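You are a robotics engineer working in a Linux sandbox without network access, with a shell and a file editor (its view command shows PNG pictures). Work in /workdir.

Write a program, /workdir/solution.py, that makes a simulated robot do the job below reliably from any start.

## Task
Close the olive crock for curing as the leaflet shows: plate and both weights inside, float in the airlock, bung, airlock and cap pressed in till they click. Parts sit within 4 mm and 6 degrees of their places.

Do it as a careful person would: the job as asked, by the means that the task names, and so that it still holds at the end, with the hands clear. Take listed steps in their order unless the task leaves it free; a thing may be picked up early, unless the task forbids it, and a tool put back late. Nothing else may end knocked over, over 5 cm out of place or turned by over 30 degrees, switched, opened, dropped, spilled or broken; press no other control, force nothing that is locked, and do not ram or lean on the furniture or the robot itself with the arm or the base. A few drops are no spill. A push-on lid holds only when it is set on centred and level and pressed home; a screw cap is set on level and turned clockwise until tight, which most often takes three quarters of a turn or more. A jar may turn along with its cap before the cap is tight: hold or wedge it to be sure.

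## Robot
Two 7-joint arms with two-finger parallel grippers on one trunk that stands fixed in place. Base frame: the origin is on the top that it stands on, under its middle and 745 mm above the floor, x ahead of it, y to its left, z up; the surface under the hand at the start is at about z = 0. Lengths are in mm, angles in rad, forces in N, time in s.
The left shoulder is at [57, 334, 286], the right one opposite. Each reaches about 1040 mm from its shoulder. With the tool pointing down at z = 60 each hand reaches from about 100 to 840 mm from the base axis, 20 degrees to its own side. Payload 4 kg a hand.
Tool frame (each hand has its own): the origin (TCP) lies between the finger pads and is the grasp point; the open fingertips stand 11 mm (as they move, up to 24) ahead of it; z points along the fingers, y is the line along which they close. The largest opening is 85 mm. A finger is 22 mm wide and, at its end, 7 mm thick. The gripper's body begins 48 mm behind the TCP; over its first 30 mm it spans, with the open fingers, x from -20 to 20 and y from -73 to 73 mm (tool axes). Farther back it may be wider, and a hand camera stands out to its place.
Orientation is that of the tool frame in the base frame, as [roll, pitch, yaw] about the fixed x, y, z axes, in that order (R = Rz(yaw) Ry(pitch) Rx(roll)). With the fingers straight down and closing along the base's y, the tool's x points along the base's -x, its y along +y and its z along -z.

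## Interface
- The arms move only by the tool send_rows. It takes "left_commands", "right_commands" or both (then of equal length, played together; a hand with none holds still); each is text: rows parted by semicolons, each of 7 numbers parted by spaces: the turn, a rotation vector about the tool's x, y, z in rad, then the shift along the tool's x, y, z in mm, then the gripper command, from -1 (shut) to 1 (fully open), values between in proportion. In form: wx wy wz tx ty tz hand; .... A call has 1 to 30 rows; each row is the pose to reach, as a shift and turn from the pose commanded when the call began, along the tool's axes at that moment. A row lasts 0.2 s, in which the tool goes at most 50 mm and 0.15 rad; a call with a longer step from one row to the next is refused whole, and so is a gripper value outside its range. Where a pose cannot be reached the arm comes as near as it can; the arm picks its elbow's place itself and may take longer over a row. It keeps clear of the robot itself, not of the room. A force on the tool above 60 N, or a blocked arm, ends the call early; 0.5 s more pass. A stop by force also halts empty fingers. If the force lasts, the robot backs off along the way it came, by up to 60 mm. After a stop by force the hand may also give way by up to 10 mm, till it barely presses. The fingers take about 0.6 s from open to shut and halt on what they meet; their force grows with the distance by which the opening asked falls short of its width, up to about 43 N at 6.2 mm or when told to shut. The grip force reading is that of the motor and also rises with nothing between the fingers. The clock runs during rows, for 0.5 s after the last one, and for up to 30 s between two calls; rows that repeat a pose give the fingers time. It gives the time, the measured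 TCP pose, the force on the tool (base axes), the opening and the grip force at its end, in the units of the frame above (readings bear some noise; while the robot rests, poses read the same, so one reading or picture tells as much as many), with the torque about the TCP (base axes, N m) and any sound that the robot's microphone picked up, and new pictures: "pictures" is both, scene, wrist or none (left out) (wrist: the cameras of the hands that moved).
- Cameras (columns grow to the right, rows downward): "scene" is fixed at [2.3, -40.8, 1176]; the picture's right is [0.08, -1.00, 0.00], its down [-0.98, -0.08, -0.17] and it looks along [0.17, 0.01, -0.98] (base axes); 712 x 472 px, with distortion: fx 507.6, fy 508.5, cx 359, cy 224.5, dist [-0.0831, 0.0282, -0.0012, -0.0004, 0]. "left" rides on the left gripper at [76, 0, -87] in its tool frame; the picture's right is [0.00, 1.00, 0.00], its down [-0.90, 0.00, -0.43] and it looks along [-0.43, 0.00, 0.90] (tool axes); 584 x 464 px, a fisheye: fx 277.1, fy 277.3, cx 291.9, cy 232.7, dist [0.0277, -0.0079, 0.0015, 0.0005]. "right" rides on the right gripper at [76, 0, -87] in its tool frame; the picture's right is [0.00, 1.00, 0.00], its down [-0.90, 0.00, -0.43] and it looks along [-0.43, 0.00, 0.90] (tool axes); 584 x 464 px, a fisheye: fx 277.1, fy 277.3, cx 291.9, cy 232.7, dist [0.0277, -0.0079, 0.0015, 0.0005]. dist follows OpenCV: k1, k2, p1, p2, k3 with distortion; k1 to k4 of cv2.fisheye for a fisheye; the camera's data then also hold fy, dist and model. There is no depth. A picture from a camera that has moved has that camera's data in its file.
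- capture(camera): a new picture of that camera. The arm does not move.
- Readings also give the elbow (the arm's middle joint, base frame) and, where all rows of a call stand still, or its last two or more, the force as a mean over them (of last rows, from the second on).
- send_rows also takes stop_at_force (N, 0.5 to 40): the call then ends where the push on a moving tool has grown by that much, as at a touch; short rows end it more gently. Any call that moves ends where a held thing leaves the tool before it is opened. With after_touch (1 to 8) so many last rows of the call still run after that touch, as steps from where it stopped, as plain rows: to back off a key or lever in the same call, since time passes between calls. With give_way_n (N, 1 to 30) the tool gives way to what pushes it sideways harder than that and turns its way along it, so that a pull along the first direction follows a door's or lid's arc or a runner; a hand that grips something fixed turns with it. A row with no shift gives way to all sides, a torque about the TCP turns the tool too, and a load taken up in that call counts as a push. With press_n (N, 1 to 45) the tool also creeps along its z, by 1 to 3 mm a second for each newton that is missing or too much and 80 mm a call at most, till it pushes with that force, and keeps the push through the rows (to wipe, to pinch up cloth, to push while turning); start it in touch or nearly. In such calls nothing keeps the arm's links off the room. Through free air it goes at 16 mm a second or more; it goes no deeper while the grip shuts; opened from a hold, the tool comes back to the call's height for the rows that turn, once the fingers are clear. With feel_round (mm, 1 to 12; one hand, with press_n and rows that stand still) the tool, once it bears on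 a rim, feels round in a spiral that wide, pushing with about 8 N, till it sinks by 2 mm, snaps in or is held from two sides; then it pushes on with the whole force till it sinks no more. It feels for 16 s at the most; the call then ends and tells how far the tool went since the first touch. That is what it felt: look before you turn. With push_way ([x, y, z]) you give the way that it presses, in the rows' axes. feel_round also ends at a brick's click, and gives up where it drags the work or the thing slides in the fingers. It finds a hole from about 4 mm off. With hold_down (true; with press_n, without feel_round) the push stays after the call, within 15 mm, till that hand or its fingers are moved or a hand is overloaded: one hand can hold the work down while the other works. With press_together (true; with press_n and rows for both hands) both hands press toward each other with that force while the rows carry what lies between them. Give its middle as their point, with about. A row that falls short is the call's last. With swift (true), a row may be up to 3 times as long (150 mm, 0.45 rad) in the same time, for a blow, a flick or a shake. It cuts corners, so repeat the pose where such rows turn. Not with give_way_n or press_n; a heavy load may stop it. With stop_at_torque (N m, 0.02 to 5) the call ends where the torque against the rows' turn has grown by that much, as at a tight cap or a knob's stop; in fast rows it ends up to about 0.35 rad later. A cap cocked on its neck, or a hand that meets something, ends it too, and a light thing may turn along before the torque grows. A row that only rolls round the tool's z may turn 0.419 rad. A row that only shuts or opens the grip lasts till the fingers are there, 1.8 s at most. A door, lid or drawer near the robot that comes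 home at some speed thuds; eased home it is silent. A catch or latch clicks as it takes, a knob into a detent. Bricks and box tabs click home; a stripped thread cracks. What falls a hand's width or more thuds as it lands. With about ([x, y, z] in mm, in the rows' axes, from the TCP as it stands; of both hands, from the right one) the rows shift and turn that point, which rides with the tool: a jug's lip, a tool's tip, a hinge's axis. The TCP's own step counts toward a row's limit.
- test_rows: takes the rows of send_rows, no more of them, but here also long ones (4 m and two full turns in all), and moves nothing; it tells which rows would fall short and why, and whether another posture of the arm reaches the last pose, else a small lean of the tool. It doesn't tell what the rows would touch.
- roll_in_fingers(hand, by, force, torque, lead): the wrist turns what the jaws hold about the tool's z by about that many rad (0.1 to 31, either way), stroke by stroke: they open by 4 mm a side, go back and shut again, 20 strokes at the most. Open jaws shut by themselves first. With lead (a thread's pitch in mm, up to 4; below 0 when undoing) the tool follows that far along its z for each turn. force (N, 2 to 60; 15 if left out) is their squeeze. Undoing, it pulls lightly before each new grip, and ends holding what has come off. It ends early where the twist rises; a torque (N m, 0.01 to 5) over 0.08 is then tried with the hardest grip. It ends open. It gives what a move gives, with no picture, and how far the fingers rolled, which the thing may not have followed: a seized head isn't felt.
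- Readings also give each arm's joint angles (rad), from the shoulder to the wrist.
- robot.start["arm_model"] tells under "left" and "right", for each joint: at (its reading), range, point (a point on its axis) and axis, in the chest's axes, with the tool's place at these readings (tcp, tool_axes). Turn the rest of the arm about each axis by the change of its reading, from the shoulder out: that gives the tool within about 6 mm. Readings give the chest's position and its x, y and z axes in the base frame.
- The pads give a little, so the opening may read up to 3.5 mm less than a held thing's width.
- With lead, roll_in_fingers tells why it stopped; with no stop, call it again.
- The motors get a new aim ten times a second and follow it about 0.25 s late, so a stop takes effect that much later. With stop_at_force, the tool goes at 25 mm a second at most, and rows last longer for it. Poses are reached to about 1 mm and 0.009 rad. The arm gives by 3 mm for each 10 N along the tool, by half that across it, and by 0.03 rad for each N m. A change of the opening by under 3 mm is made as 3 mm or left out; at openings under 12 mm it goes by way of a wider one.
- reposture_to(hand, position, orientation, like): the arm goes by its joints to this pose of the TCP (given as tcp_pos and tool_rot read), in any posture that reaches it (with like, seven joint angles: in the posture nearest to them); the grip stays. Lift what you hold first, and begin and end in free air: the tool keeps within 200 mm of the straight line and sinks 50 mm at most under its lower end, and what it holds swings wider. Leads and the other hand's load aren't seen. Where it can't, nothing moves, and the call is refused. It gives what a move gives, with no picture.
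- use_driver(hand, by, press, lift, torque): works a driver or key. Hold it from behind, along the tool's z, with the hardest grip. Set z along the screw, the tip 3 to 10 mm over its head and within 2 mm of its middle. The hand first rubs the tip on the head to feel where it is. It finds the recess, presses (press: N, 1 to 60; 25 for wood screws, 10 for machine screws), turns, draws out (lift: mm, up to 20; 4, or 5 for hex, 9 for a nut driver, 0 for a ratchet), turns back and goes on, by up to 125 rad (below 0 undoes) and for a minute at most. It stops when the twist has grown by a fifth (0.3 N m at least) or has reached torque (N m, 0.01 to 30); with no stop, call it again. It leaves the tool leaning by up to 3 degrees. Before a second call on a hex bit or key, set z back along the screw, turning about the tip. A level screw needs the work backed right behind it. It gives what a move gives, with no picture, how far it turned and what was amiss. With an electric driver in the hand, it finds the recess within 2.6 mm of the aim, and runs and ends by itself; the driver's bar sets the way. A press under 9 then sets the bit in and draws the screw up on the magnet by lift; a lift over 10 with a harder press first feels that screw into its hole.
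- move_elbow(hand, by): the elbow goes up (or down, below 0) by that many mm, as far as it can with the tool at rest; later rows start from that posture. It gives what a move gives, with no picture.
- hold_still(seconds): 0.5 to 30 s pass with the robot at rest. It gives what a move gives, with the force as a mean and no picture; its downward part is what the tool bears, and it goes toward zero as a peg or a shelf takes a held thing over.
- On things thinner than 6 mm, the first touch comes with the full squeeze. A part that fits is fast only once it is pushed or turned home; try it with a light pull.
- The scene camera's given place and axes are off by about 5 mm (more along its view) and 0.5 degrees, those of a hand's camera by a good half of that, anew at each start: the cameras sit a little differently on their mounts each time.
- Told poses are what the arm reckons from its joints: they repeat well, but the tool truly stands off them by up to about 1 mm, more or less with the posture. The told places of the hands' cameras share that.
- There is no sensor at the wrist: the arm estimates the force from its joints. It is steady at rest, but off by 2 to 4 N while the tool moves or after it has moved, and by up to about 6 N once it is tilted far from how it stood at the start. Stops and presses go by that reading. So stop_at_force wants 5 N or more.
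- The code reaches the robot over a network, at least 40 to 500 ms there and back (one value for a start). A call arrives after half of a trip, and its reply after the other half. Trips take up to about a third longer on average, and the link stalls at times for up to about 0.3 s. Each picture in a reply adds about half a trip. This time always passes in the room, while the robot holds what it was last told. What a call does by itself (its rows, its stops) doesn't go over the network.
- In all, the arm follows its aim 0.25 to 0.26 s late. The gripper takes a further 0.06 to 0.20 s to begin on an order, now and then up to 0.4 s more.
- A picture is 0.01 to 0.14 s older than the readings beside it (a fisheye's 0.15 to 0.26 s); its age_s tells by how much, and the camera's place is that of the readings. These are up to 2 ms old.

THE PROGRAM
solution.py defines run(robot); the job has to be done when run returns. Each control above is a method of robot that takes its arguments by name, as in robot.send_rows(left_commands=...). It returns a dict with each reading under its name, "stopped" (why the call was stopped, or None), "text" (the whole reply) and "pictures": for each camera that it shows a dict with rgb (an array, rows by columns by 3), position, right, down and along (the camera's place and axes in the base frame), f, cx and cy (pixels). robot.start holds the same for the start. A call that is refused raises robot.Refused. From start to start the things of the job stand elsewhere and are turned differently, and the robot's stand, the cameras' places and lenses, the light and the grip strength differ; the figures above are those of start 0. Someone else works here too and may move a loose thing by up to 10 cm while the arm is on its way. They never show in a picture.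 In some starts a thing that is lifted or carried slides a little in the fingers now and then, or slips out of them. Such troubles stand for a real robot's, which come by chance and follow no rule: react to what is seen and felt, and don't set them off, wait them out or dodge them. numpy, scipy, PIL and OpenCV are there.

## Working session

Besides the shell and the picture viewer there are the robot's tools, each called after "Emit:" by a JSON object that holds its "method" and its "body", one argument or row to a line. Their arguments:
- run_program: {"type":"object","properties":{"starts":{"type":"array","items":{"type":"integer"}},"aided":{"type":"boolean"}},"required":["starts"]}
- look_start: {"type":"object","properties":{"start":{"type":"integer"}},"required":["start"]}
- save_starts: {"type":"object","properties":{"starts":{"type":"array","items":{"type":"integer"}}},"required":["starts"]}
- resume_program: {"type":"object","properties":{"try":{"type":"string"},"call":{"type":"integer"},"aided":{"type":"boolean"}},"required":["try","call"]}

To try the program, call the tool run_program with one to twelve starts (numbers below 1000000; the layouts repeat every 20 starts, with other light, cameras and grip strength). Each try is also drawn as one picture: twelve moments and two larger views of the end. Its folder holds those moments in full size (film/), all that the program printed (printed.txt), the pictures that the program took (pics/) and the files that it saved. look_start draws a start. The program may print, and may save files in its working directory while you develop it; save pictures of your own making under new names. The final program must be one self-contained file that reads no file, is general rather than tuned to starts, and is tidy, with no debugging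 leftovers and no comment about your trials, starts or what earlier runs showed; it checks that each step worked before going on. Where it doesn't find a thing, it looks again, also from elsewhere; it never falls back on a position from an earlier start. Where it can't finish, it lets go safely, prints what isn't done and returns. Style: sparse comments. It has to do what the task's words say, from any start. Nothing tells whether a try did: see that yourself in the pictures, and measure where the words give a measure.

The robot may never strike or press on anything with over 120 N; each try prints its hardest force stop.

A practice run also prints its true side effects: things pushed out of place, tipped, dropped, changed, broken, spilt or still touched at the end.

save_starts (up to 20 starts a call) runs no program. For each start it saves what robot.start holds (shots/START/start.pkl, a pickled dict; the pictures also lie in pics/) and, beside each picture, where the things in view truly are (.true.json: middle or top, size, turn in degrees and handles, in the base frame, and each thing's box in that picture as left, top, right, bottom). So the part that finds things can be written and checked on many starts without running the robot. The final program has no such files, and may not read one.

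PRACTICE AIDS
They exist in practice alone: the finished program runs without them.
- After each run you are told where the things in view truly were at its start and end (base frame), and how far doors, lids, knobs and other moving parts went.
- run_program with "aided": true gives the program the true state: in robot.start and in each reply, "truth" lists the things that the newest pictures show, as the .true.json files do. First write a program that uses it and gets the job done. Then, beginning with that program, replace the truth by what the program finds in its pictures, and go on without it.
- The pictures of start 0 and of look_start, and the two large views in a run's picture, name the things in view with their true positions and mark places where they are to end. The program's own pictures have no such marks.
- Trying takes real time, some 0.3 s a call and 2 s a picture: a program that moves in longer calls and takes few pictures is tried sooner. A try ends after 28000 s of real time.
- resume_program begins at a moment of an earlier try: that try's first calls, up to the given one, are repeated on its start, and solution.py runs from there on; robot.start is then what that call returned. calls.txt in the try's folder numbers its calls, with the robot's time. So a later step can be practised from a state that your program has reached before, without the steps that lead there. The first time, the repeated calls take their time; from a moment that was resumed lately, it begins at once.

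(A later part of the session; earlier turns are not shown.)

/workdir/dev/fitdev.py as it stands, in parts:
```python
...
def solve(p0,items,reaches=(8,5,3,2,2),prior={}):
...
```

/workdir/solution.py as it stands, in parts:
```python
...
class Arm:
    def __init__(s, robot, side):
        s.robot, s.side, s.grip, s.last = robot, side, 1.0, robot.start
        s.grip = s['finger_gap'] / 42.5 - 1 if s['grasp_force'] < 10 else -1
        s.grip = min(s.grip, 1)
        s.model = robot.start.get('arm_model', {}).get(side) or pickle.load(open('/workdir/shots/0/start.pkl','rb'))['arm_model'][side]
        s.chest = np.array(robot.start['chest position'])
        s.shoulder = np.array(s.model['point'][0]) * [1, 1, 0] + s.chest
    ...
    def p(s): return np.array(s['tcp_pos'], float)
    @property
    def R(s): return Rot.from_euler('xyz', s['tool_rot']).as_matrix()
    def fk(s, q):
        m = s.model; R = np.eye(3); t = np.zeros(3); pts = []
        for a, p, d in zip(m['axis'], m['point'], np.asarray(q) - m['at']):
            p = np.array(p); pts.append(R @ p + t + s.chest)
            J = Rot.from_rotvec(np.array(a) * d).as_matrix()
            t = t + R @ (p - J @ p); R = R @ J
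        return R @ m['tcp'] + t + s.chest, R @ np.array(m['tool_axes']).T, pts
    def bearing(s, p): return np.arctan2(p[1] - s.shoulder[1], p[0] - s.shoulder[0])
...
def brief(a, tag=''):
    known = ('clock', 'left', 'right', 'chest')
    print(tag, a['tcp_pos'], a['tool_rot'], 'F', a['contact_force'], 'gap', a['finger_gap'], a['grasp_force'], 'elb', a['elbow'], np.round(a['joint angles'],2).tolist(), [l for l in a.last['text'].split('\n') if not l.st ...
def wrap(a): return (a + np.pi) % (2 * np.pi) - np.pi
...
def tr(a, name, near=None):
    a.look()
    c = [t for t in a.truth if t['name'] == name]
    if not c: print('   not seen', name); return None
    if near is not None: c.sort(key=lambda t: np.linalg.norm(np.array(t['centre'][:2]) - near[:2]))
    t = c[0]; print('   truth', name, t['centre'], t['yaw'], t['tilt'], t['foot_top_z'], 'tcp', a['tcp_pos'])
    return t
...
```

View /workdir/view/t2.png

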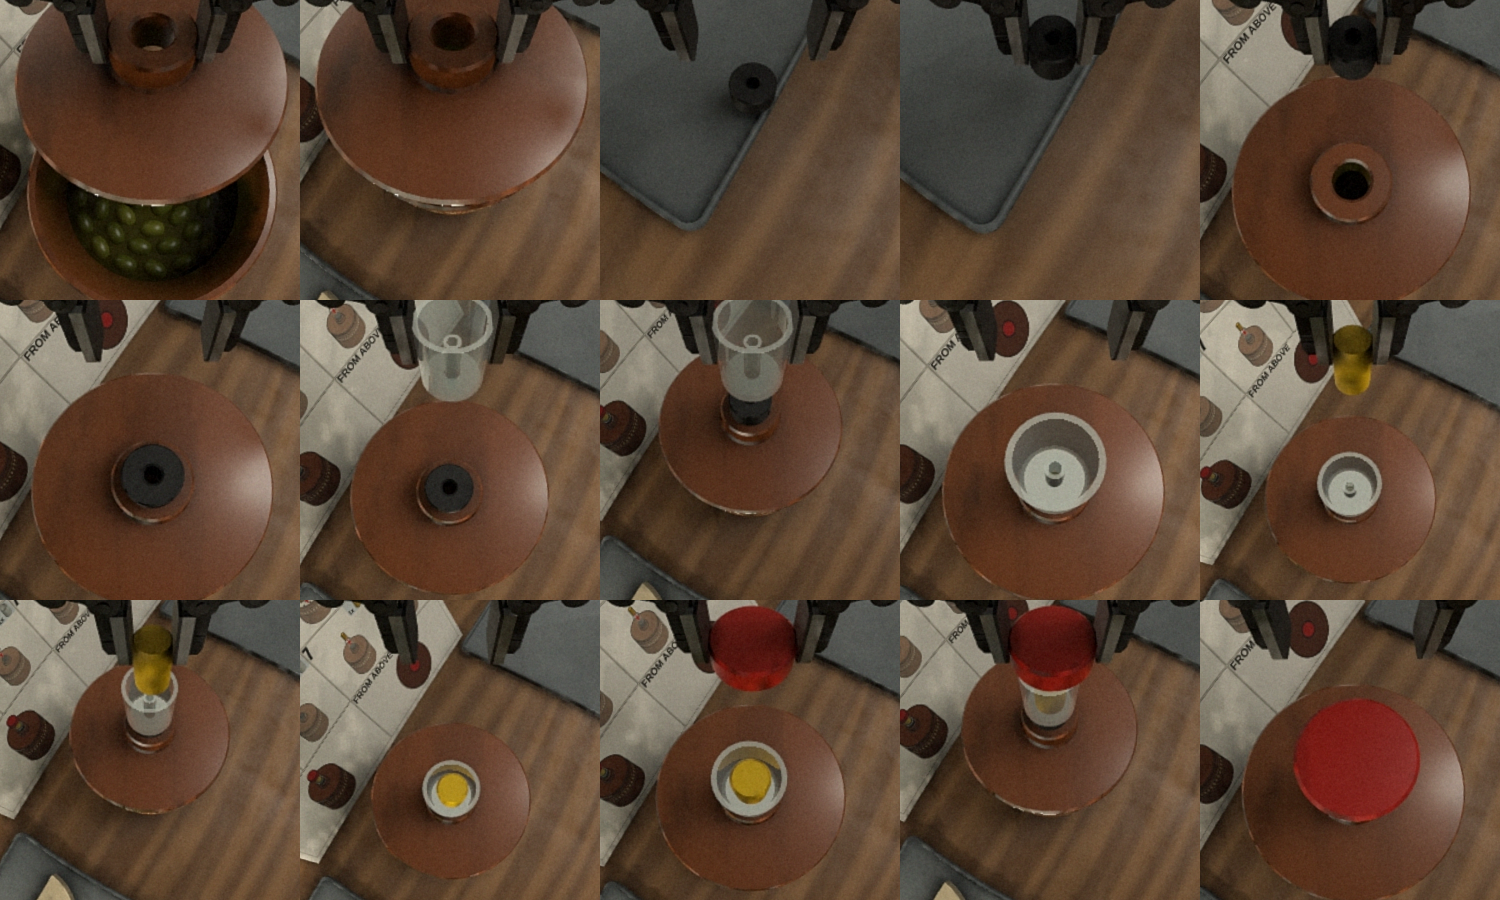

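```bash
mkdir -p /workdir/src; cd /workdir/src; cat > a_head.py <<'E'
"""Closes the olive crock in the leaflet's order: plate, two weights, lid, bung, airlock, float, cap."""
from dataclasses import dataclass

import cv2
import numpy as np
from scipy.optimize import least_squares
from scipy.spatial.transform import Rotation

UP = np.array([0.0, 0.0, 1.0])
FLAT = np.array([1.0, 1.0, 0.0])
FINGERS_DOWN = np.diag([-1.0, 1.0, -1.0])


class Trouble(Exception):
    """A step went wrong in a way that another attempt may mend."""


def unit(v):
    return v / (np.linalg.norm(v, axis=-1, keepdims=True) + 1e-12)


def wrap(angle):
    return (angle + np.pi) % (2 * np.pi) - np.pi


def turn(vector):
    return cv2.Rodrigues(np.asarray(vector, float))[0]


def turn_between(a, b):
    """Rotation vector, in the axes of a, that takes a to b."""
    return Rotation.from_matrix(a.T @ b).as_rotvec()


def heading(angle):
    return np.array([np.cos(angle), np.sin(angle), 0.0])


def tool_axes(yaw, lean=0.0):
    """Fingers down, camera toward -heading(yaw); a lean about the closing line raises the camera."""
    return turn(yaw * UP) @ FINGERS_DOWN @ turn([0, lean, 0])


class Pose:
    def __init__(self, p, R=np.eye(3)):
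        self.p, self.R = np.array(p, float), np.array(R, float)

    def __matmul__(self, other):
        return Pose(self.place(other.p), self.R @ other.R)

    def __add__(self, shift):
        return Pose(self.p + shift, self.R)

    def place(self, points):
        return np.asarray(points) @ self.R.T + self.p

    def inverse(self):
        return Pose(-self.R.T @ self.p, self.R.T)

    def at_height(self, z):
        return Pose(self.p * FLAT + z * UP, self.R)

    def apart(self, other):
        return np.linalg.norm((self.p - other.p)[:2])

    @property
    def yaw(self):
        return np.arctan2(self.R[1, 1], self.R[0, 1]) - np.pi / 2

    @property
    def tilt(self):
        return np.arccos(np.clip(self.R[2, 2], -1, 1))


def upright(p, yaw=0.0):
    return Pose(p, turn(yaw * UP))
E
cat > parts0.py <<'E'


@dataclass(frozen=True)
class Part:
    name: str
    radius: float
    height: float
    seat: float
    width: float = 0
    hold: float = 0
    floor: float = 0
    bar: bool = False


CROCK = Part('olive crock', 75, 115, 0)
PLATE = Part('pressing plate', 63.5, 38, 62, 6, 28, 16, True)
WEIGHT = Part('half-moon weight', 62, 34, 66, 12, 27, 18, True)
LID = Part('crock lid', 75, 33, 108, 44, 28, 20)
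BUNG = Part('rubber bung', 15, 27, 130, 30, 20, 13)
BODY = Part('airlock body', 18, 62, 143, 36, 50, 38)
FLOAT = Part('airlock float', 11, 40, 160, 22, 33, 26)
CAP = Part('airlock cap', 22, 15, 197, 44, 9, 3.5)
E
cat > c_arm.py <<'E'


def fingertip(gap):
    """How far the fingertips stand ahead of the TCP at this opening."""
    return 24 - 13 * (gap / 85) ** 2.6


class Arm:
    def __init__(self, robot, side):
        self.robot, self.side = robot, side
        self.reading = robot.start
        self.model = robot.start['arm_model'][side]
        self.chest = np.array(robot.start['chest position'], float)
        self.shoulder = np.array(self.model['point'][0]) * FLAT + self.chest
        self.opening = 85.0
        self.held = None

    def read(self, key):
        return np.array(self.reading[f'{self.side}_{key}'], float)

    @property
    def pose(self):
        return Pose(self.read('tcp_pos'), Rotation.from_euler('xyz', self.read('tool_rot')).as_matrix())

    @property
    def gap(self):
        return float(self.read('finger_gap'))

    def bearing(self, point):
        return np.arctan2(point[1] - self.shoulder[1], point[0] - self.shoulder[0])

    def twist(self, pose):
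        """The tool's yaw about the arm's plane; the last joint ends at 0 and at 2 pi."""
        return (pose.yaw - self.bearing(pose.p - 309 * pose.R[:, 2])) % (2 * np.pi)

    def forward(self, joints):
        frame, axes, points = Pose(self.chest), [], []
        for axis, point, angle in zip(self.model['axis'], self.model['point'], joints - self.model['at']):
            axes.append(frame.R @ axis)
            points.append(frame.place(point))
            R = turn(np.array(axis) * angle)
            frame = frame @ Pose(point - R @ point, R)
        return frame @ Pose(self.model['tcp'], np.array(self.model['tool_axes']).T), np.array(axes), np.array(points)

    def posture(self, pose):
        """Joint angles that reach the pose with the elbow up and room in every joint, or None."""
        wrist = pose.p - 309 * pose.R[:, 2]
        if not 250 < np.linalg.norm(wrist - self.shoulder) < 722:
            return None
        sign = -self.model['axis'][0][2]
        joints = np.array([-sign * self.bearing(wrist), 0.4, 0, 1.7, 0, 1.0, sign * (np.pi - self.twist(pose))])
        free = [0, 1, 3, 4, 5, 6]
        for _ in range(30):
            tool, axes, points = self.forward(joints)
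            error = np.r_[pose.p - tool.p, 200 * tool.R @ turn_between(tool.R, pose.R)]
            if np.linalg.norm(error) < 0.5:
                room = np.minimum(*((np.array(self.model['range']) - joints[:, None]) * [-1, 1]).T)
                return joints if np.all(room > [0.2, 0.2, 0.2, 0.03, 0.3, 0.1, 0.25]) else None
            jacobian = np.c_[np.cross(axes, tool.p - points), 200 * axes][free].T
            step = np.linalg.solve(jacobian.T @ jacobian + 20 * np.eye(6), jacobian.T @ error)
            joints[free] += step * min(1, 0.4 / np.abs(step).max())
        return None

    def rows(self, poses):
        base = self.pose.inverse()
        steps = [base @ pose for pose in poses]
        grip = np.clip(self.opening / 42.5 - 1, -1, 1)
        rows = [np.r_[turn_between(np.eye(3), step.R), step.p, grip] for step in steps]
        return {f'{self.side}_commands': '; '.join(' '.join(f'{v:.4f}' for v in row) for row in rows)}

    def send(self, poses, **options):
        self.reading = self.robot.send_rows(**self.rows(poses), pictures='none', **options)
        return self.reading['stopped']

    def follow(self, poses):
        """Goes through the poses, which are expected to lie in free air."""
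        for first in range(0, len(poses), 20):
            stopped = self.send(poses[first:first + 20])
            if stopped:
                raise Trouble(f'the {self.side} arm was stopped: {stopped}')

    def line(self, goal, step):
        start = self.pose
        spin = turn_between(start.R, goal.R)
        count = int(max(np.linalg.norm(goal.p - start.p) / step, np.linalg.norm(spin) / 0.12)) + 1
        return [Pose(start.p + (goal.p - start.p) * s, start.R @ turn(spin * s))
                for s in np.linspace(0, 1, count + 1)[1:]]

    def glide(self, goal, step=30):
        self.follow(self.line(goal, step))

    def settle(self, goal, within=0.35):
        for _ in range(4):
            self.follow(self.line(goal, 20) + [goal])
            if np.linalg.norm(self.pose.p - goal.p) < within:
                break

    def swing(self, goal):
        """A straight move whose turn keeps off the end of the last joint."""
        start = self.pose
        yaw = self.twist(goal) - self.twist(start) + wrap(
            self.bearing(goal.p - 309 * goal.R[:, 2]) - self.bearing(start.p - 309 * start.R[:, 2]))
        rest = turn_between(turn(yaw * UP) @ start.R, goal.R)
        count = int(max(np.linalg.norm(goal.p - start.p) / 32, (abs(yaw) + np.linalg.norm(rest)) / 0.11)) + 1
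        self.follow([Pose(start.p + (goal.p - start.p) * s, turn(yaw * s * UP) @ start.R @ turn(rest * s))
                     for s in np.linspace(0, 1, count + 1)[1:]])

    def rise(self, z):
        if self.pose.p[2] < z - 1:
            self.glide(self.pose.at_height(z))

    def travel(self, goal, height):
        """Takes the empty hand to the goal by way of that height, ending with the elbow up."""
        self.rise(height)
        over = goal.at_height(max(height, goal.p[2]))
        joints = self.posture(over)
        try:
            if joints is None:
                self.swing(over)
            else:
                self.reading = self.robot.reposture_to(
                    hand=self.side, position=over.p.tolist(), like=joints.tolist(),
                    orientation=Rotation.from_matrix(over.R).as_euler('xyz').tolist())
        except self.robot.Refused:
            self.swing(over)
        self.glide(goal)
        if np.linalg.norm(self.pose.p - goal.p) > 5:
            raise Trouble(f'the {self.side} arm fell short')

    def lower(self, depth, force):
        """Goes straight down until something pushes back; tells whether it did."""
        return bool(self.send(self.line(self.pose + -depth * UP, 4.5), stop_at_force=force))

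    def set_fingers(self, opening):
        self.opening = opening
        self.send([self.pose] * 2)
E
cat > truth0.py <<'E'


import json
LOG = []


def note(arm, tag, extra=''):
    odd = [l for l in arm.reading['text'].split('\n') if not l.startswith(('clock', 'left_', 'right_', 'chest')) and 'joints allow' not in l]
    print(f"{arm.reading['clock']:6.1f} {tag} {arm.side} p={arm.pose.p.round(1).tolist()} F={arm.read('contact_force').tolist()} gap={arm.gap} elb={arm.read('elbow').round().tolist()}", extra, [o[:150] for o in odd] or '')


def look(arm, tag):
    reply = arm.robot.capture(camera=arm.side)
    pose = arm.pose
    LOG.append(dict(tag=tag, side=arm.side, p=pose.p.tolist(), R=pose.R.tolist(), gap=arm.gap, truth=reply.get('truth'), clock=reply.get('clock')))
    json.dump(LOG, open('log.json', 'w'))
    return reply


def true_poses(reply, part):
    found = []
    for t in reply['truth']:
        if t['name'] == part.name:
            pose = upright(np.array(t['centre']) * FLAT + (sum(t['foot_top_z']) / 2 - part.height / 2) * UP, np.radians(t['yaw']))
            if part is WEIGHT:
                pose = pose + -1.5 * pose.R[:, 1]
            pose.raw = t
            found.append(pose)
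    return found


def see(reply, part, guess):
    found = sorted(true_poses(reply, part), key=lambda q: np.linalg.norm(q.p - guess.p))
    return found[0] if found else None
E
cat > job0.py <<'E'


def hand_spheres(gap):
    side = [(0, s * (gap / 2 + 8), 0, 14) for s in (-1, 1)] + [(0, s * (gap / 4 + 34), -45, 20) for s in (-1, 1)]
    back = [(0, 0, -85, 42), (0, 0, -140, 48), (0, 0, -210, 50), (0, 0, -290, 52), (76, 0, -95, 28), (55, 0, -170, 45)]
    return np.array(side + back, float)


class Job:
    def __init__(self, robot):
        self.robot = robot
        self.left, self.right = Arm(robot, 'left'), Arm(robot, 'right')
        self.things = {}
        self.top = CROCK.height

    def station(self, arm):
        return Pose([300, 250 if arm is self.left else -330, 360], tool_axes(np.pi))

    def park(self, arm):
        arm.travel(Pose([290, arm.shoulder[1] * (0.95 if arm is self.left else 1.2), 360], tool_axes(np.pi)), self.top + 110)

    def survey(self, arm):
        arm.travel(self.station(arm), self.top + 110)
        reply = look(arm, 'survey')
        for part in (CROCK, PLATE, WEIGHT, LID, BUNG, BODY, FLOAT, CAP):
            found = [q for q in true_poses(reply, part) if part is CROCK or q.p[2] < 50]
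            if found:
                self.things[part] = found

    def calibrate(self, arm):
        centre = self.things[CROCK][0].p
        for twist, height, shift in ((1.57, 190, 0), (1.57, 300, 50), (4.71, 300, 0), (4.71, 190, 40)):
            R = tool_axes(arm.bearing(centre) + twist)
            goal = Pose(centre + height * UP - (62 - shift) * R[:, 0], R)
            if abs(wrap(goal.yaw - arm.pose.yaw)) > 0.3:
                arm.travel(goal, 250)
            else:
                arm.glide(goal)
            look(arm, 'calib')

    def clearance(self, tool, gap, skip):
        spheres = hand_spheres(gap)
        centres = tool.place(spheres[:, :3])
        posts = [(*arm.shoulder[:2], 62, 350) for arm in (self.left, self.right)] + [(20, 0, 58, 120)]
        posts += [(*q.p[:2], part.radius, q.p[2] + part.height) for part, poses in self.things.items()
                  for q in poses if q.apart(skip) > 3]
        x, y, radius, top = np.array(posts).T
        aside = np.hypot(centres[:, :1] - x, centres[:, 1:2] - y) - radius
        room = np.hypot(np.maximum(aside, 0), np.maximum(centres[:, 2:] - top, 0)) - spheres[:, 3:]
        return min(room.min(), (centres[2:, 2] - spheres[2:, 3]).min() - 5)

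    def grasp(self, part, yaw, lean):
        R = tool_axes(yaw, lean)
        depth = (part.hold - part.floor - 11 * abs(np.sin(lean))) / np.cos(lean)
        return Pose(part.hold * UP + (depth - fingertip(part.width)) * R[:, 2], R)

    def plan(self, arm, part, where, goals):
        options = []
        for yaw in (0, np.pi) if part.bar else np.radians(np.arange(0, 360, 15)):
            for lean in np.radians(np.arange(-44, 45, 4)):
                grasp = self.grasp(part, yaw, lean)
                tool = where @ grasp
                wrist = np.linalg.norm(tool.p - 309 * tool.R[:, 2] - arm.shoulder)
                if wrist < 252:
                    continue
                room = self.clearance(tool, part.width + 24, where)
                camera = tool.place([76, 0, -87])
                cost = abs(lean) * 10 + 0.3 * max(0, 20 - room) + 0.02 * max(0, camera[0] - 440)
                cost += 0.3 * abs(abs(arm.twist(tool) - np.pi) - 1.4)
                options.append((cost, grasp, room, lean))
        for cost, grasp, room, lean in sorted(options, key=lambda o: o[0]):
            tool = where @ grasp
            if room > 0 and all(arm.posture(tool + rise * UP) is not None for rise in (0, 100)):
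                if not part.bar or any(arm.posture(goal @ grasp) is not None for goal in goals):
                    print(f'   plan {part.name}: lean {np.degrees(lean):.0f} twist {arm.twist(tool):.2f} room {room:.0f}')
                    return grasp
        raise Trouble('no grasp')

    def fetch(self, arm, part, goals):
        where = max(self.things[part], key=lambda q: q.p[0])
        for _ in range(4):
            grasp = self.plan(arm, part, where, goals)
            tool = where @ grasp
            arm.opening = part.width + 24
            arm.travel(tool + 100 * UP, max(self.top + 90, 215))
            seen = see(look(arm, 'above ' + part.name), part, where)
            self.things[part] = [q for q in self.things[part] if q is not where] + [seen]
            if seen.raw['tilt'] > 8:
                raise RuntimeError(f'tilted {seen.raw}')
            if seen.apart(where) > 4:
                print('   MOVED (above)', part.name, where.p, seen.p, seen.raw)
                where = seen
                continue
            where = seen
            tool = where @ grasp
            arm.settle(tool + 35 * UP, 0.8)
            if arm.lower(33, 10):
                note(arm, 'BUMP')
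            arm.settle(tool, 0.6)
            seen = see(look(arm, 'at ' + part.name), part, where)
            if seen is None or seen.apart(where) > 2:
                print('   MOVED (at)', part.name, where.p, seen and seen.raw)
                arm.rise(arm.pose.p[2] + 60)
                continue
            arm.set_fingers(0)
            note(arm, 'grip ' + part.name)
            arm.held = arm.pose.inverse() @ where
            self.things[part] = [q for q in self.things[part] if q is not where]
            arm.glide(arm.pose + 30 * UP, 10)
            self.check(arm, part, look(arm, 'lifted ' + part.name), 'lifted')
            return
        raise Trouble('no pick')

    def check(self, arm, part, reply, tag):
        guess = arm.pose @ arm.held
        seen = see(reply, part, guess)
        local = arm.pose.R.T @ (seen.p - guess.p)
        print('   SLID' if np.abs(local).max() > 1.9 or seen.raw['tilt'] > 2 else '   held', tag, part.name, local.round(1), 'tilt', seen.raw['tilt'], 'gap', arm.gap)
        if np.abs(local).max() > 25:
            raise Trouble('gone')
        arm.held = arm.pose.inverse() @ Pose(seen.p, guess.R)

    def sight(self, arm, part, goal, top):
        tool = (goal @ arm.held.inverse()) + (top + 30 - goal.p[2]) * UP
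        camera = tool.place([76, 0, -87])
        angle = np.radians(-8 if part in (PLATE, LID) else 5)
        ray = tool.R @ [-np.sin(angle), 0, np.cos(angle)]
        hit = camera + ray * (top - camera[2]) / ray[2]
        return tool + (goal.p - hit) * FLAT

    def put(self, arm, part, base, offset=Pose([0, 0, 0])):
        goal_of = lambda q: upright(q.p * FLAT + part.seat * UP, q.yaw) @ offset
        where = self.seats[base]
        if part is PLATE:
            where = upright(where.p, arm.bearing(where.p) + np.pi / 2)
        goal = goal_of(where)
        self.fetch(arm, part, [goal, goal @ upright([0, 0, 0], np.pi)] if part is PLATE else [goal])
        if part is not WEIGHT:
            options = [upright(goal.p, goal.yaw + a) for a in ((0, np.pi) if part is PLATE else np.radians(np.arange(0, 360, 15)))]
            options = [g for g in options if all(arm.posture(t) is not None for t in (g @ arm.held.inverse(), self.sight(arm, part, g, self.top)))]
            goal = min(options, key=lambda g: abs(arm.twist(g @ arm.held.inverse()) - arm.twist(arm.pose)))
        sight = self.sight(arm, part, goal, self.top)
        arm.rise(sight.p[2])
        arm.swing(sight)
        arm.settle(sight, 2)
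        note(arm, 'sight')
        reply = look(arm, 'sight ' + part.name)
        self.check(arm, part, reply, 'sight')
        seen = see(reply, base, where)
        if seen.apart(where) > 3:
            print('   MOVED base', base.name, where.p, seen.p)
        goal = goal_of(seen) if part is WEIGHT else upright(seen.p * FLAT + part.seat * UP, goal.yaw)
        tool = goal @ arm.held.inverse()
        arm.glide(tool.at_height(sight.p[2]), 20)
        arm.settle(tool + (self.top + 5 - goal.p[2]) * UP)
        self.check(arm, part, look(arm, 'over ' + part.name), 'over')
        if part is FLOAT:
            hit = arm.lower(arm.pose.p[2] - (self.top + 1.5 + fingertip(22)), 6)
        else:
            hit = arm.lower(arm.pose.p[2] - tool.p[2] + 8, 7)
        foot = (arm.pose @ arm.held).p[2]
        note(arm, 'down ' + part.name, f'foot-seat {foot - part.seat:.1f}')
        if foot - part.seat > 4 and part is not FLOAT:
            print('   HIGH', see(look(arm, 'high ' + part.name), part, goal).raw)
            self.search(arm, part)
        arm.set_fingers(part.width + (12 if part is WEIGHT else 20))
        arm.held = None
        self.top = max(self.top, part.seat + part.height)
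        if part in (BUNG, BODY, CAP):
            self.press(arm, part, goal)
        arm.glide(arm.pose + 20 * UP, 10)
        arm.rise(self.top + 75)
        R = tool_axes(arm.pose.yaw)
        arm.glide(Pose(seen.p * FLAT + (self.top + 75) * UP - 62 * R[:, 0], R))
        reply = look(arm, 'placed ' + part.name)
        self.seats[part] = see(reply, part, goal)
        print('   placed', part.name, self.seats[part].raw['foot_top_z'], 'off', (self.seats[part].p - goal.p).round(1), 'yaw', round(np.degrees(wrap(self.seats[part].yaw - goal.yaw))), 'tilt', self.seats[part].raw['tilt'])

    def search(self, arm, part):
        arm.send([arm.pose] * 5, press_n=10, feel_round=4)
        note(arm, 'feel')

    def press(self, arm, part, goal):
        gap = {BUNG: 6, BODY: 24, CAP: 14}[part]
        arm.glide(arm.pose + 30 * UP, 15)
        over = Pose(goal.p * FLAT + (self.top + 8 + fingertip(gap)) * UP, tool_axes(arm.pose.yaw))
        arm.opening = gap
        arm.settle(over, 0.6)
        arm.lower(14, 6)
        note(arm, 'touch', f'tips {arm.pose.p[2] - fingertip(gap) - self.top:.1f}')
        for _ in range(6):
            arm.glide(arm.pose + -2.5 * UP, 1.3)
            note(arm, ' push')
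            if 'snap' in arm.reading['text'] or arm.read('contact_force')[2] > 50:
                break
        arm.glide(arm.pose + 25 * UP, 10)

    def run(self):
        left, right = self.left, self.right
        self.survey(right)
        self.park(right)
        self.survey(left)
        self.calibrate(left)
        self.seats = {CROCK: self.things[CROCK][0]}
        self.put(left, PLATE, CROCK)
        for angle in (0, np.pi):
            self.put(left, WEIGHT, PLATE, upright([0, 0, 0], angle) @ Pose([0, 32.7, 0]))
        self.park(left)
        self.survey(right)
        self.calibrate(right)
        self.put(right, LID, CROCK)
        self.put(right, BUNG, LID)
        self.put(right, BODY, BUNG)
        self.put(right, FLOAT, BODY)
        self.put(right, CAP, BODY)
        self.park(right)


def run(robot):
    job = Job(robot)
    try:
        job.run()
    except Trouble as trouble:
        print('TROUBLE', trouble)
        for arm in (job.left, job.right):
            note(arm, 'end')
            if arm.held is not None:
                look(arm, 'trouble')
                robot.hold_still(seconds=3)
                print(look(arm, 'trouble')['truth'])
E
cat a_head.py parts0.py c_arm.py truth0.py job0.py > ../solution.py
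```

```text
(no output)
```

Emit:
{"method": "run_program", "body": {
  "starts": [0,2],
  "aided": true
}}

```text
start 0: the program ran to its end; ended at 507 s after 284 calls; force stops 0; side effects: none; picture: runs/009_start0/film.png
truly, at the start (base frame, mm): olive crock middle [397.0, 109.0, 58.0], turned 21.0 degrees; pressing plate middle [321.0, 521.0, 24.0], turned -57.0 degrees; half-moon weight middle [255.0, 353.0, 22.0], turned 36.0 degrees; half-moon weight middle [394.0, 380.0, 22.0], turned 93.0 degrees; crock lid middle [344.0, -156.0, 22.0], turned -90.0 degrees; airlock float middle [340.0, -306.0, 25.0], turned -90.0 degrees; rubber bung middle [104.0, -129.0, 14.0], turned -127.0 degrees; airlock body middle [437.0, -311.0, 38.0], turned -90.0 degrees; airlock cap middle [453.0, -224.0, 13.0], turned -90.0 degrees; olive crock leaflet middle [605.0, 127.0, 133.0], turned -90.0 degrees; airlock tray middle [353.0, -211.0, 11.0], turned -90.0 degrees; weights tray middle [344.0, 450.0, 6.0], turned -87.0 degrees
truly, at the end (base frame, mm): olive crock middle [397.0, 109.0, 58.0], turned 21.0 degrees; pressing plate middle [397.0, 108.0, 81.0], turned -123.0 degrees; half-moon weight middle [369.0, 127.0, 83.0], turned 57.0 degrees; half-moon weight middle [425.0, 89.0, 83.0], turned -123.0 degrees; crock lid middle [397.0, 110.0, 125.0], turned -69.0 degrees; airlock float middle [397.0, 110.0, 182.0], turned -56.0 degrees; rubber bung middle [397.0, 110.0, 145.0], turned -145.0 degrees; airlock body middle [397.0, 110.0, 176.0], turned -50.0 degrees; airlock cap middle [397.0, 110.0, 205.0], turned -49.0 degrees; weights tray middle [344.0, 450.0, 6.0], turned -87.0 degrees; airlock tray middle [353.0, -211.0, 11.0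], turned -90.0 degrees; balcony door left sash middle [289.0, 741.0, 362.0], slid to 0.0 (shut 0.0, open 600.0)
truly, parts that move: balcony door left sash slides from 0 (shut) to 600 (open) mm: 0 at the start, 0 to 0 on the way, 0 at the end
0, 619.0]  
 376.3  push right p=[397.6, 111.1, 231.2] F=[-0.6, -2.8, 15.5] gap=24.4 elb=[252.0, -160.0, 619.0]  
 377.7  push right p=[397.8, 110.6, 230.3] F=[-0.9, -2.3, 17.6] gap=24.4 elb=[252.0, -160.0, 619.0]  ['heard: snap']
   placed airlock body [145.0, 207.0] off [0. 0. 2.] yaw -10 tilt 0
   plan airlock float: lean 0 twist 1.75 room 75
 407.3 grip airlock float right p=[340.4, -305.6, 54.8] F=[0.4, -0.9, 2.2] gap=20.8 elb=[245.0, -320.0, 664.0]  
   held lifted airlock float [-0.3 -0.3 -0. ] tilt 0 gap 20.8
 417.1 sight right p=[346.5, 143.9, 285.4] F=[1.2, -0.8, 1.0] gap=20.8 elb=[233.0, -148.0, 624.0]  
   held sight airlock float [-0.6  0.   0.6] tilt 0 gap 20.8
   held over airlock float [ 0.4 -0.3 -0.6] tilt 0 gap 20.8
 427.9 down airlock float right p=[396.9, 110.1, 230.8] F=[0.8, -1.2, 2.4] gap=20.8 elb=[258.0, -161.0, 616.0] foot-seat 21.0 
   placed airlock float [162.0, 202.0] off [0. 0. 2.] yaw -7 tilt 0
   plan airlock cap: lean 0 twist 4.71 room 50
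 459.5 grip airlock cap right p=[453.1, -224.1, 30.2] F=[-0.3, -1.0, 0.7] gap=43.2 elb=[313.0, -273.0, 617.0]  
   held lifted airlock cap [0.1 0.1 0.1] tilt 0 gap 43.2
 468.9 sight right p=[450.1, 74.1, 261.0] F=[-0.8, -0.5, 0.8] gap=43.2 elb=[264.0, -174.0, 619.0]  
   held sight airlock cap [-0.2 -0.2  0.2] tilt 0 gap 43.2
   held over airlock cap [-0.2 -0.1  0.2] tilt 0 gap 43.2
 478.0 down airlock cap right p=[397.8, 110.9, 224.4] F=[-0.2, -1.8, 2.7] gap=43.2 elb=[249.0, -152.0, 617.0] foot-seat 1.7 ["stopped in row 5 (right hand): the force on the tool changed by as much as was asked; the commanded pose now lies on the row's line, as far along as t"]
 486.9 touch right p=[397.6, 111.0, 238.3] F=[0.1, -0.9, 2.0] gap=14.0 elb=[247.0, -154.0, 619.0] tips 2.4 ["stopped in row 4 (right hand): the force on the tool changed by as much as was asked; the commanded pose now lies on the row's line, as far along as t"]
 488.2  push right p=[397.5, 110.6, 238.2] F=[-0.1, -1.1, 5.4] gap=14.0 elb=[247.0, -155.0, 620.0]  
 489.6  push right p=[397.4, 111.0, 238.1] F=[0.3, -1.4, 8.6] gap=14.0 elb=[246.0, -155.0, 620.0]  
 490.9  push right p=[397.8, 111.1, 238.0] F=[-0.7, -1.5, 11.5] gap=14.0 elb=[247.0, -155.0, 620.0]  
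 492.2  push right p=[397.9, 111.0, 237.8] F=[-0.7, -1.1, 15.5] gap=14.0 elb=[246.0, -156.0, 621.0]  
 493.5  push right p=[397.6, 111.1, 236.9] F=[-1.5, -3.1, 18.0] gap=14.0 elb=[247.0, -155.0, 620.0]  ['heard: snap']
   placed airlock cap [198.0, 213.0] off [0. 0. 1.] yaw 0 tilt 0

start 2: the program ran to its end; ended at 445 s after 298 calls; force stops 0; side effects: none; picture: runs/009_start2/film.png
truly, at the start (base frame, mm): olive crock middle [384.0, -27.0, 58.0], turned -96.0 degrees; pressing plate middle [328.0, 342.0, 24.0], turned -63.0 degrees; half-moon weight middle [283.0, 174.0, 22.0], turned -129.0 degrees; half-moon weight middle [386.0, 194.0, 22.0], turned 87.0 degrees; crock lid middle [345.0, -353.0, 22.0], turned -90.0 degrees; airlock float middle [343.0, -503.0, 25.0], turned -90.0 degrees; rubber bung middle [198.0, -483.0, 14.0], turned -32.0 degrees; airlock body middle [440.0, -508.0, 38.0], turned -90.0 degrees; airlock cap middle [455.0, -420.0, 13.0], turned -90.0 degrees; olive crock leaflet middle [605.0, -73.0, 133.0], turned -90.0 degrees; airlock tray middle [355.0, -408.0, 11.0], turned -90.0 degrees
truly, at the end (base frame, mm): olive crock middle [384.0, -27.0, 58.0], turned -96.0 degrees; pressing plate middle [384.0, -27.0, 81.0], turned -138.0 degrees; half-moon weight middle [362.0, -2.0, 83.0], turned 42.0 degrees; half-moon weight middle [407.0, -53.0, 83.0], turned -138.0 degrees; crock lid middle [385.0, -27.0, 125.0], turned -36.0 degrees; airlock float middle [385.0, -28.0, 183.0], turned -21.0 degrees; rubber bung middle [385.0, -27.0, 145.0], turned 53.0 degrees; airlock body middle [385.0, -28.0, 177.0], turned -21.0 degrees; airlock cap middle [385.0, -28.0, 207.0], turned -38.0 degrees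; balcony door left sash middle [289.0, 541.0, 362.0], slid to 0.0 (shut 0.0, open 600.0); airlock tray middle [355.0, -408.0, 11.0], turned -90.0 degrees; weights tray middle [344.0, 269.0, 6.0], turned -93.0 degrees
truly, parts that move: balcony door left sash slides from 0 (shut) to 600 (open) mm: 0 at the start, 0 to 0 on the way, 0 at the end
 [146.0, 208.0] off [0. 0. 3.] yaw 0 tilt 0
   plan airlock float: lean 0 twist 4.48 room 75
 360.8 grip airlock float right p=[343.1, -503.1, 54.2] F=[0.4, -0.2, 1.8] gap=21.6 elb=[232.0, -444.0, 652.0]  
   held lifted airlock float [-0.3  0.3 -0.2] tilt 0 gap 21.6
 369.4 sight right p=[410.2, -84.4, 284.4] F=[0.0, -0.5, 0.0] gap=21.6 elb=[204.0, -305.0, 680.0]  
   held sight airlock float [0.5 0.7 0.4] tilt 0 gap 21.6
   held over airlock float [-0.9 -0.7 -0.7] tilt 0 gap 21.6
 375.1 down airlock float right p=[384.4, -28.1, 231.7] F=[0.3, 0.0, 2.5] gap=21.6 elb=[229.0, -273.0, 667.0] foot-seat 23.0 ["stopped in row 7 (right hand): the force on the tool changed by as much as was asked; the commanded pose now lies on the row's line, as far along as t"]
   placed airlock float [163.0, 203.0] off [0. 0. 3.] yaw 0 tilt 0
   plan airlock cap: lean 0 twist 1.53 room 50
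 403.4 grip airlock cap right p=[455.1, -419.8, 29.9] F=[-1.4, -1.3, 2.1] gap=43.2 elb=[313.0, -388.0, 617.0]  
   held lifted airlock cap [0.7 0.1 0.3] tilt 0 gap 43.2
 412.2 sight right p=[345.7, 21.5, 260.2] F=[-0.7, -0.3, 1.4] gap=42.9 elb=[204.0, -237.0, 670.0]  
   SLID sight airlock cap [-0.4 -0.1 -2.5] tilt 0 gap 42.9
   held over airlock cap [-0.1  0.  -0.4] tilt 1 gap 42.9
 417.1 down airlock cap right p=[385.8, -27.3, 222.5] F=[-1.0, -0.1, 2.8] gap=42.9 elb=[222.0, -255.0, 667.0] foot-seat 3.2 ["stopped in row 5 (right hand): the force on the tool changed by as much as was asked; the commanded pose now lies on the row's line, as far along as t"]
 424.5 touch right p=[385.8, -27.3, 239.5] F=[-1.0, -0.6, 2.6] gap=14.3 elb=[213.0, -260.0, 672.0] tips 3.6 ["stopped in row 3 (right hand): the force on the tool changed by as much as was asked; the commanded pose now lies on the row's line, as far along as t"]
 425.5  push right p=[386.0, -27.3, 239.4] F=[-0.9, -1.3, 7.7] gap=14.3 elb=[212.0, -260.0, 672.0]  
 426.7  push right p=[386.3, -27.2, 239.2] F=[-0.9, -1.0, 11.2] gap=14.3 elb=[212.0, -260.0, 672.0]  
 427.8  push right p=[386.1, -26.6, 238.8] F=[-0.6, -1.5, 14.8] gap=14.3 elb=[212.0, -260.0, 672.0]  
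 428.8  push right p=[386.2, -26.4, 238.6] F=[-1.1, -1.4, 20.3] gap=14.3 elb=[212.0, -260.0, 672.0]  
 429.9  push right p=[386.5, -26.1, 238.4] F=[-1.5, -1.9, 24.2] gap=14.3 elb=[212.0, -260.0, 672.0]  
 431.0  push right p=[386.6, -26.2, 237.6] F=[-2.5, -2.1, 25.4] gap=14.8 elb=[212.0, -260.0, 672.0]  ['heard: snap']
   placed airlock cap [199.0, 214.0] off [0. 0. 2.] yaw -2 tilt 0
```

```bash
cd /workdir; for s in 0 2; do sed -E 's/\["stopped in row[^]]*\]/STOP/; s/ elb=\[[^]]*\]//' runs/009_start$s/printed.txt | grep -v "   held" | awk '/plan rubber/,/plan airlock float/' | cut -c1-200; done; grep -h "plan\|hardest\|MOVED\|SLID" runs/009_start*/printed.txt | cut -c1-150
```

```text
   plan rubber bung: lean -8 twist 2.79 room 29
 286.7 grip rubber bung right p=[106.1, -126.2, 38.4] F=[-0.5, 0.4, 3.1] gap=23.9  
 295.7 sight right p=[353.0, 78.5, 209.7] F=[0.6, -1.4, 0.7] gap=23.9  
 306.2 down rubber bung right p=[399.4, 111.3, 169.4] F=[0.3, -1.1, 2.5] gap=29.9 foot-seat 1.7 STOP
 312.6 touch right p=[397.4, 110.0, 182.8] F=[-0.3, 0.8, 1.3] gap=6.8 tips 1.8 STOP
 313.9  push right p=[397.4, 110.1, 182.8] F=[0.8, 0.6, 3.6] gap=6.8  
 315.3  push right p=[397.5, 110.1, 182.7] F=[-1.3, -1.0, 8.3] gap=6.8  
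 316.6  push right p=[397.4, 110.1, 182.7] F=[-0.6, -1.5, 11.3] gap=6.8  
 317.9  push right p=[397.4, 110.1, 182.7] F=[-1.5, -2.5, 15.8] gap=6.8  
 319.2  push right p=[397.4, 110.1, 182.6] F=[-2.0, -3.3, 18.8] gap=6.8  
 320.5  push right p=[397.5, 110.1, 182.6] F=[-3.2, -4.6, 23.9] gap=6.8  
   placed rubber bung [131.0, 158.0] off [0. 0. 1.] yaw 0 tilt 0
   plan airlock body: lean 0 twist 4.66 room 39
 344.7 grip airlock body right p=[437.4, -310.9, 68.1] F=[0.5, -1.3, 2.3] gap=35.9  
 354.1 sight right p=[444.2, 71.5, 248.1] F=[-0.6, -1.0, 1.3] gap=35.6  
 364.7 down airlock body right p=[396.7, 110.1, 206.6] F=[-0.9, -1.4, 2.7] gap=35.6 foot-seat 2.9 STOP
 371.0 touch right p=[397.7, 111.0, 231.6] F=[-0.3, -1.1, 1.6] gap=24.4 tips 3.1 STOP
 372.4  push right p=[397.7, 110.9, 231.4] F=[-0.7, -1.1, 5.1] gap=24.4  
 373.7  push right p=[397.8, 111.1, 231.3] F=[-0.8, -1.9, 8.1] gap=24.4  
 375.0  push right p=[398.0, 110.7, 231.2] F=[-0.9, -1.4, 10.8] gap=24.4  
 376.3  push right p=[397.6, 111.1, 231.2] F=[-0.6, -2.8, 15.5] gap=24.4  
 377.7  push right p=[397.8, 110.6, 230.3] F=[-0.9, -2.3, 17.6] gap=24.4  ['heard: snap']
   placed airlock body [145.0, 207.0] off [0. 0. 2.] yaw -10 tilt 0
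   plan airlock float: lean 0 twist 1.75 room 75
   plan rubber bung: lean -8 twist 3.59 room 57
 252.1 grip rubber bung right p=[201.5, -483.9, 38.0] F=[-1.3, -0.8, 5.0] gap=24.7  
   SLID lifted rubber bung [-0.4  0.5 -0.1] tilt 3 gap 24.7
 260.3 sight right p=[365.0, -78.5, 209.0] F=[-1.3, -0.5, 0.0] gap=24.7  
   SLID sight rubber bung [ 0.1 -0.3  0.1] tilt 3 gap 24.7
   SLID over rubber bung [ 0.3 -0.1 -0.6] tilt 3 gap 28.9
 268.5 down rubber bung right p=[386.0, -24.5, 169.5] F=[-0.7, -0.3, 3.1] gap=28.9 foot-seat 2.1 STOP
 274.4 touch right p=[385.0, -26.9, 182.4] F=[1.0, -0.6, 2.2] gap=4.7 tips 1.4 STOP
 275.5  push right p=[385.1, -26.9, 182.3] F=[0.5, -1.1, 5.7] gap=4.7  
 276.6  push right p=[385.2, -26.7, 182.3] F=[0.1, -1.0, 11.2] gap=4.7  
 277.6  push right p=[385.3, -26.8, 182.2] F=[-0.6, -1.9, 15.1] gap=4.7  
 278.7  push right p=[385.3, -26.7, 182.2] F=[-1.8, -3.1, 21.0] gap=4.7  
 279.8  push right p=[385.3, -26.6, 182.2] F=[-2.5, -4.1, 25.2] gap=4.7  
 280.9  push right p=[385.3, -26.5, 182.1] F=[-3.5, -5.4, 31.0] gap=4.7  
   placed rubber bung [131.0, 158.0] off [ 0. -1.  1.] yaw 0 tilt 0
   plan airlock body: lean 0 twist 1.75 room 40
 305.0 grip airlock body right p=[439.9, -508.1, 67.9] F=[0.1, -0.2, 0.7] gap=34.8  
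 313.9 sight right p=[335.8, 7.3, 247.5] F=[-0.5, -0.1, 0.0] gap=34.8  
 322.2 down airlock body right p=[384.4, -28.0, 206.7] F=[-0.1, -0.3, 1.9] gap=34.8 foot-seat 2.9 STOP
 327.5 touch right p=[384.9, -27.4, 231.6] F=[-0.7, -0.3, 1.5] gap=23.9 tips 3.1 STOP
 328.6  push right p=[385.0, -27.3, 231.5] F=[-0.9, -0.6, 4.6] gap=23.9  
 329.6  push right p=[385.2, -27.1, 231.3] F=[-1.3, -0.5, 9.7] gap=23.9  
 330.7  push right p=[385.4, -27.0, 231.2] F=[-1.5, -0.7, 13.4] gap=23.9  
 331.8  push right p=[385.7, -26.5, 231.0] F=[-2.0, -1.3, 17.0] gap=23.9  
 332.9  push right p=[385.7, -26.4, 230.9] F=[-2.4, -1.6, 22.9] gap=23.9  
 333.9  push right p=[385.4, -26.2, 230.7] F=[-2.0, -2.2, 26.8] gap=24.4  
   placed airlock body [146.0, 208.0] off [0. 0. 3.] yaw 0 tilt 0
   plan airlock float: lean 0 twist 4.48 room 75
   plan pressing plate: lean 0 twist 4.66 room 65
   plan half-moon weight: lean 0 twist 4.62 room 41
   plan half-moon weight: lean -12 twist 3.53 room 68
   plan crock lid: lean 0 twist 1.81 room 67
   plan rubber bung: lean -8 twist 2.79 room 29
   plan airlock body: lean 0 twist 4.66 room 39
   plan airlock float: lean 0 twist 1.75 room 75
   plan airlock cap: lean 0 twist 4.71 room 50
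   plan pressing plate: lean 0 twist 2.00 room 65
   SLID over pressing plate [ 0.3 -0.1  6.6] tilt 0 gap 6.0
   plan half-moon weight: lean 0 twist 1.91 room 8
   SLID lifted half-moon weight [-0.   1.9 -0.9] tilt 0 gap 12.0
   plan half-moon weight: lean 0 twist 4.64 room 67
   SLID lifted half-moon weight [-0.3  2.   0.1] tilt 0 gap 12.0
   plan crock lid: lean 0 twist 4.53 room 58
   SLID sight crock lid [ 0.5 -0.2  6. ] tilt 0 gap 42.4
   plan rubber bung: lean -8 twist 3.59 room 57
   SLID lifted rubber bung [-0.4  0.5 -0.1] tilt 3 gap 24.7
   SLID sight rubber bung [ 0.1 -0.3  0.1] tilt 3 gap 24.7
   SLID over rubber bung [ 0.3 -0.1 -0.6] tilt 3 gap 28.9
   plan airlock body: lean 0 twist 1.75 room 40
   plan airlock float: lean 0 twist 4.48 room 75
   plan airlock cap: lean 0 twist 1.53 room 50
   SLID sight airlock cap [-0.4 -0.1 -2.5] tilt 0 gap 42.9
```

```bash
cd /workdir/src; python3 - <<'E'
s=open('job0.py').read()
old=s[s.index("        for _ in range(6):\n            arm.glide(arm.pose + -2.5"):s.index("    def run(self):")]
new='''        for force in (15, 25, 35, 45):
            arm.send([arm.pose] * 8, press_n=force)
            note(arm, f' push {force}')
            if 'snap' in arm.reading['text']:
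                break
        else:
            for _ in range(4):
                arm.glide(arm.pose + -2.5 * UP, 1.3)
                note(arm, ' push more')
                if 'snap' in arm.reading['text'] or arm.read('contact_force')[2] > 53:
                    break
        arm.glide(arm.pose + 45 * UP, 10)
        note(arm, 'off')

'''
s=s.replace(old,new)
s=s.replace("def run(robot):\n","def run(robot):\n    import sys\n    sys.stdout = open('out.txt', 'w', buffering=1)\n")
open('job0.py','w').write(s)
E
cat a_head.py parts0.py c_arm.py truth0.py job0.py > ../solution.py
```

```text
(no output)
```

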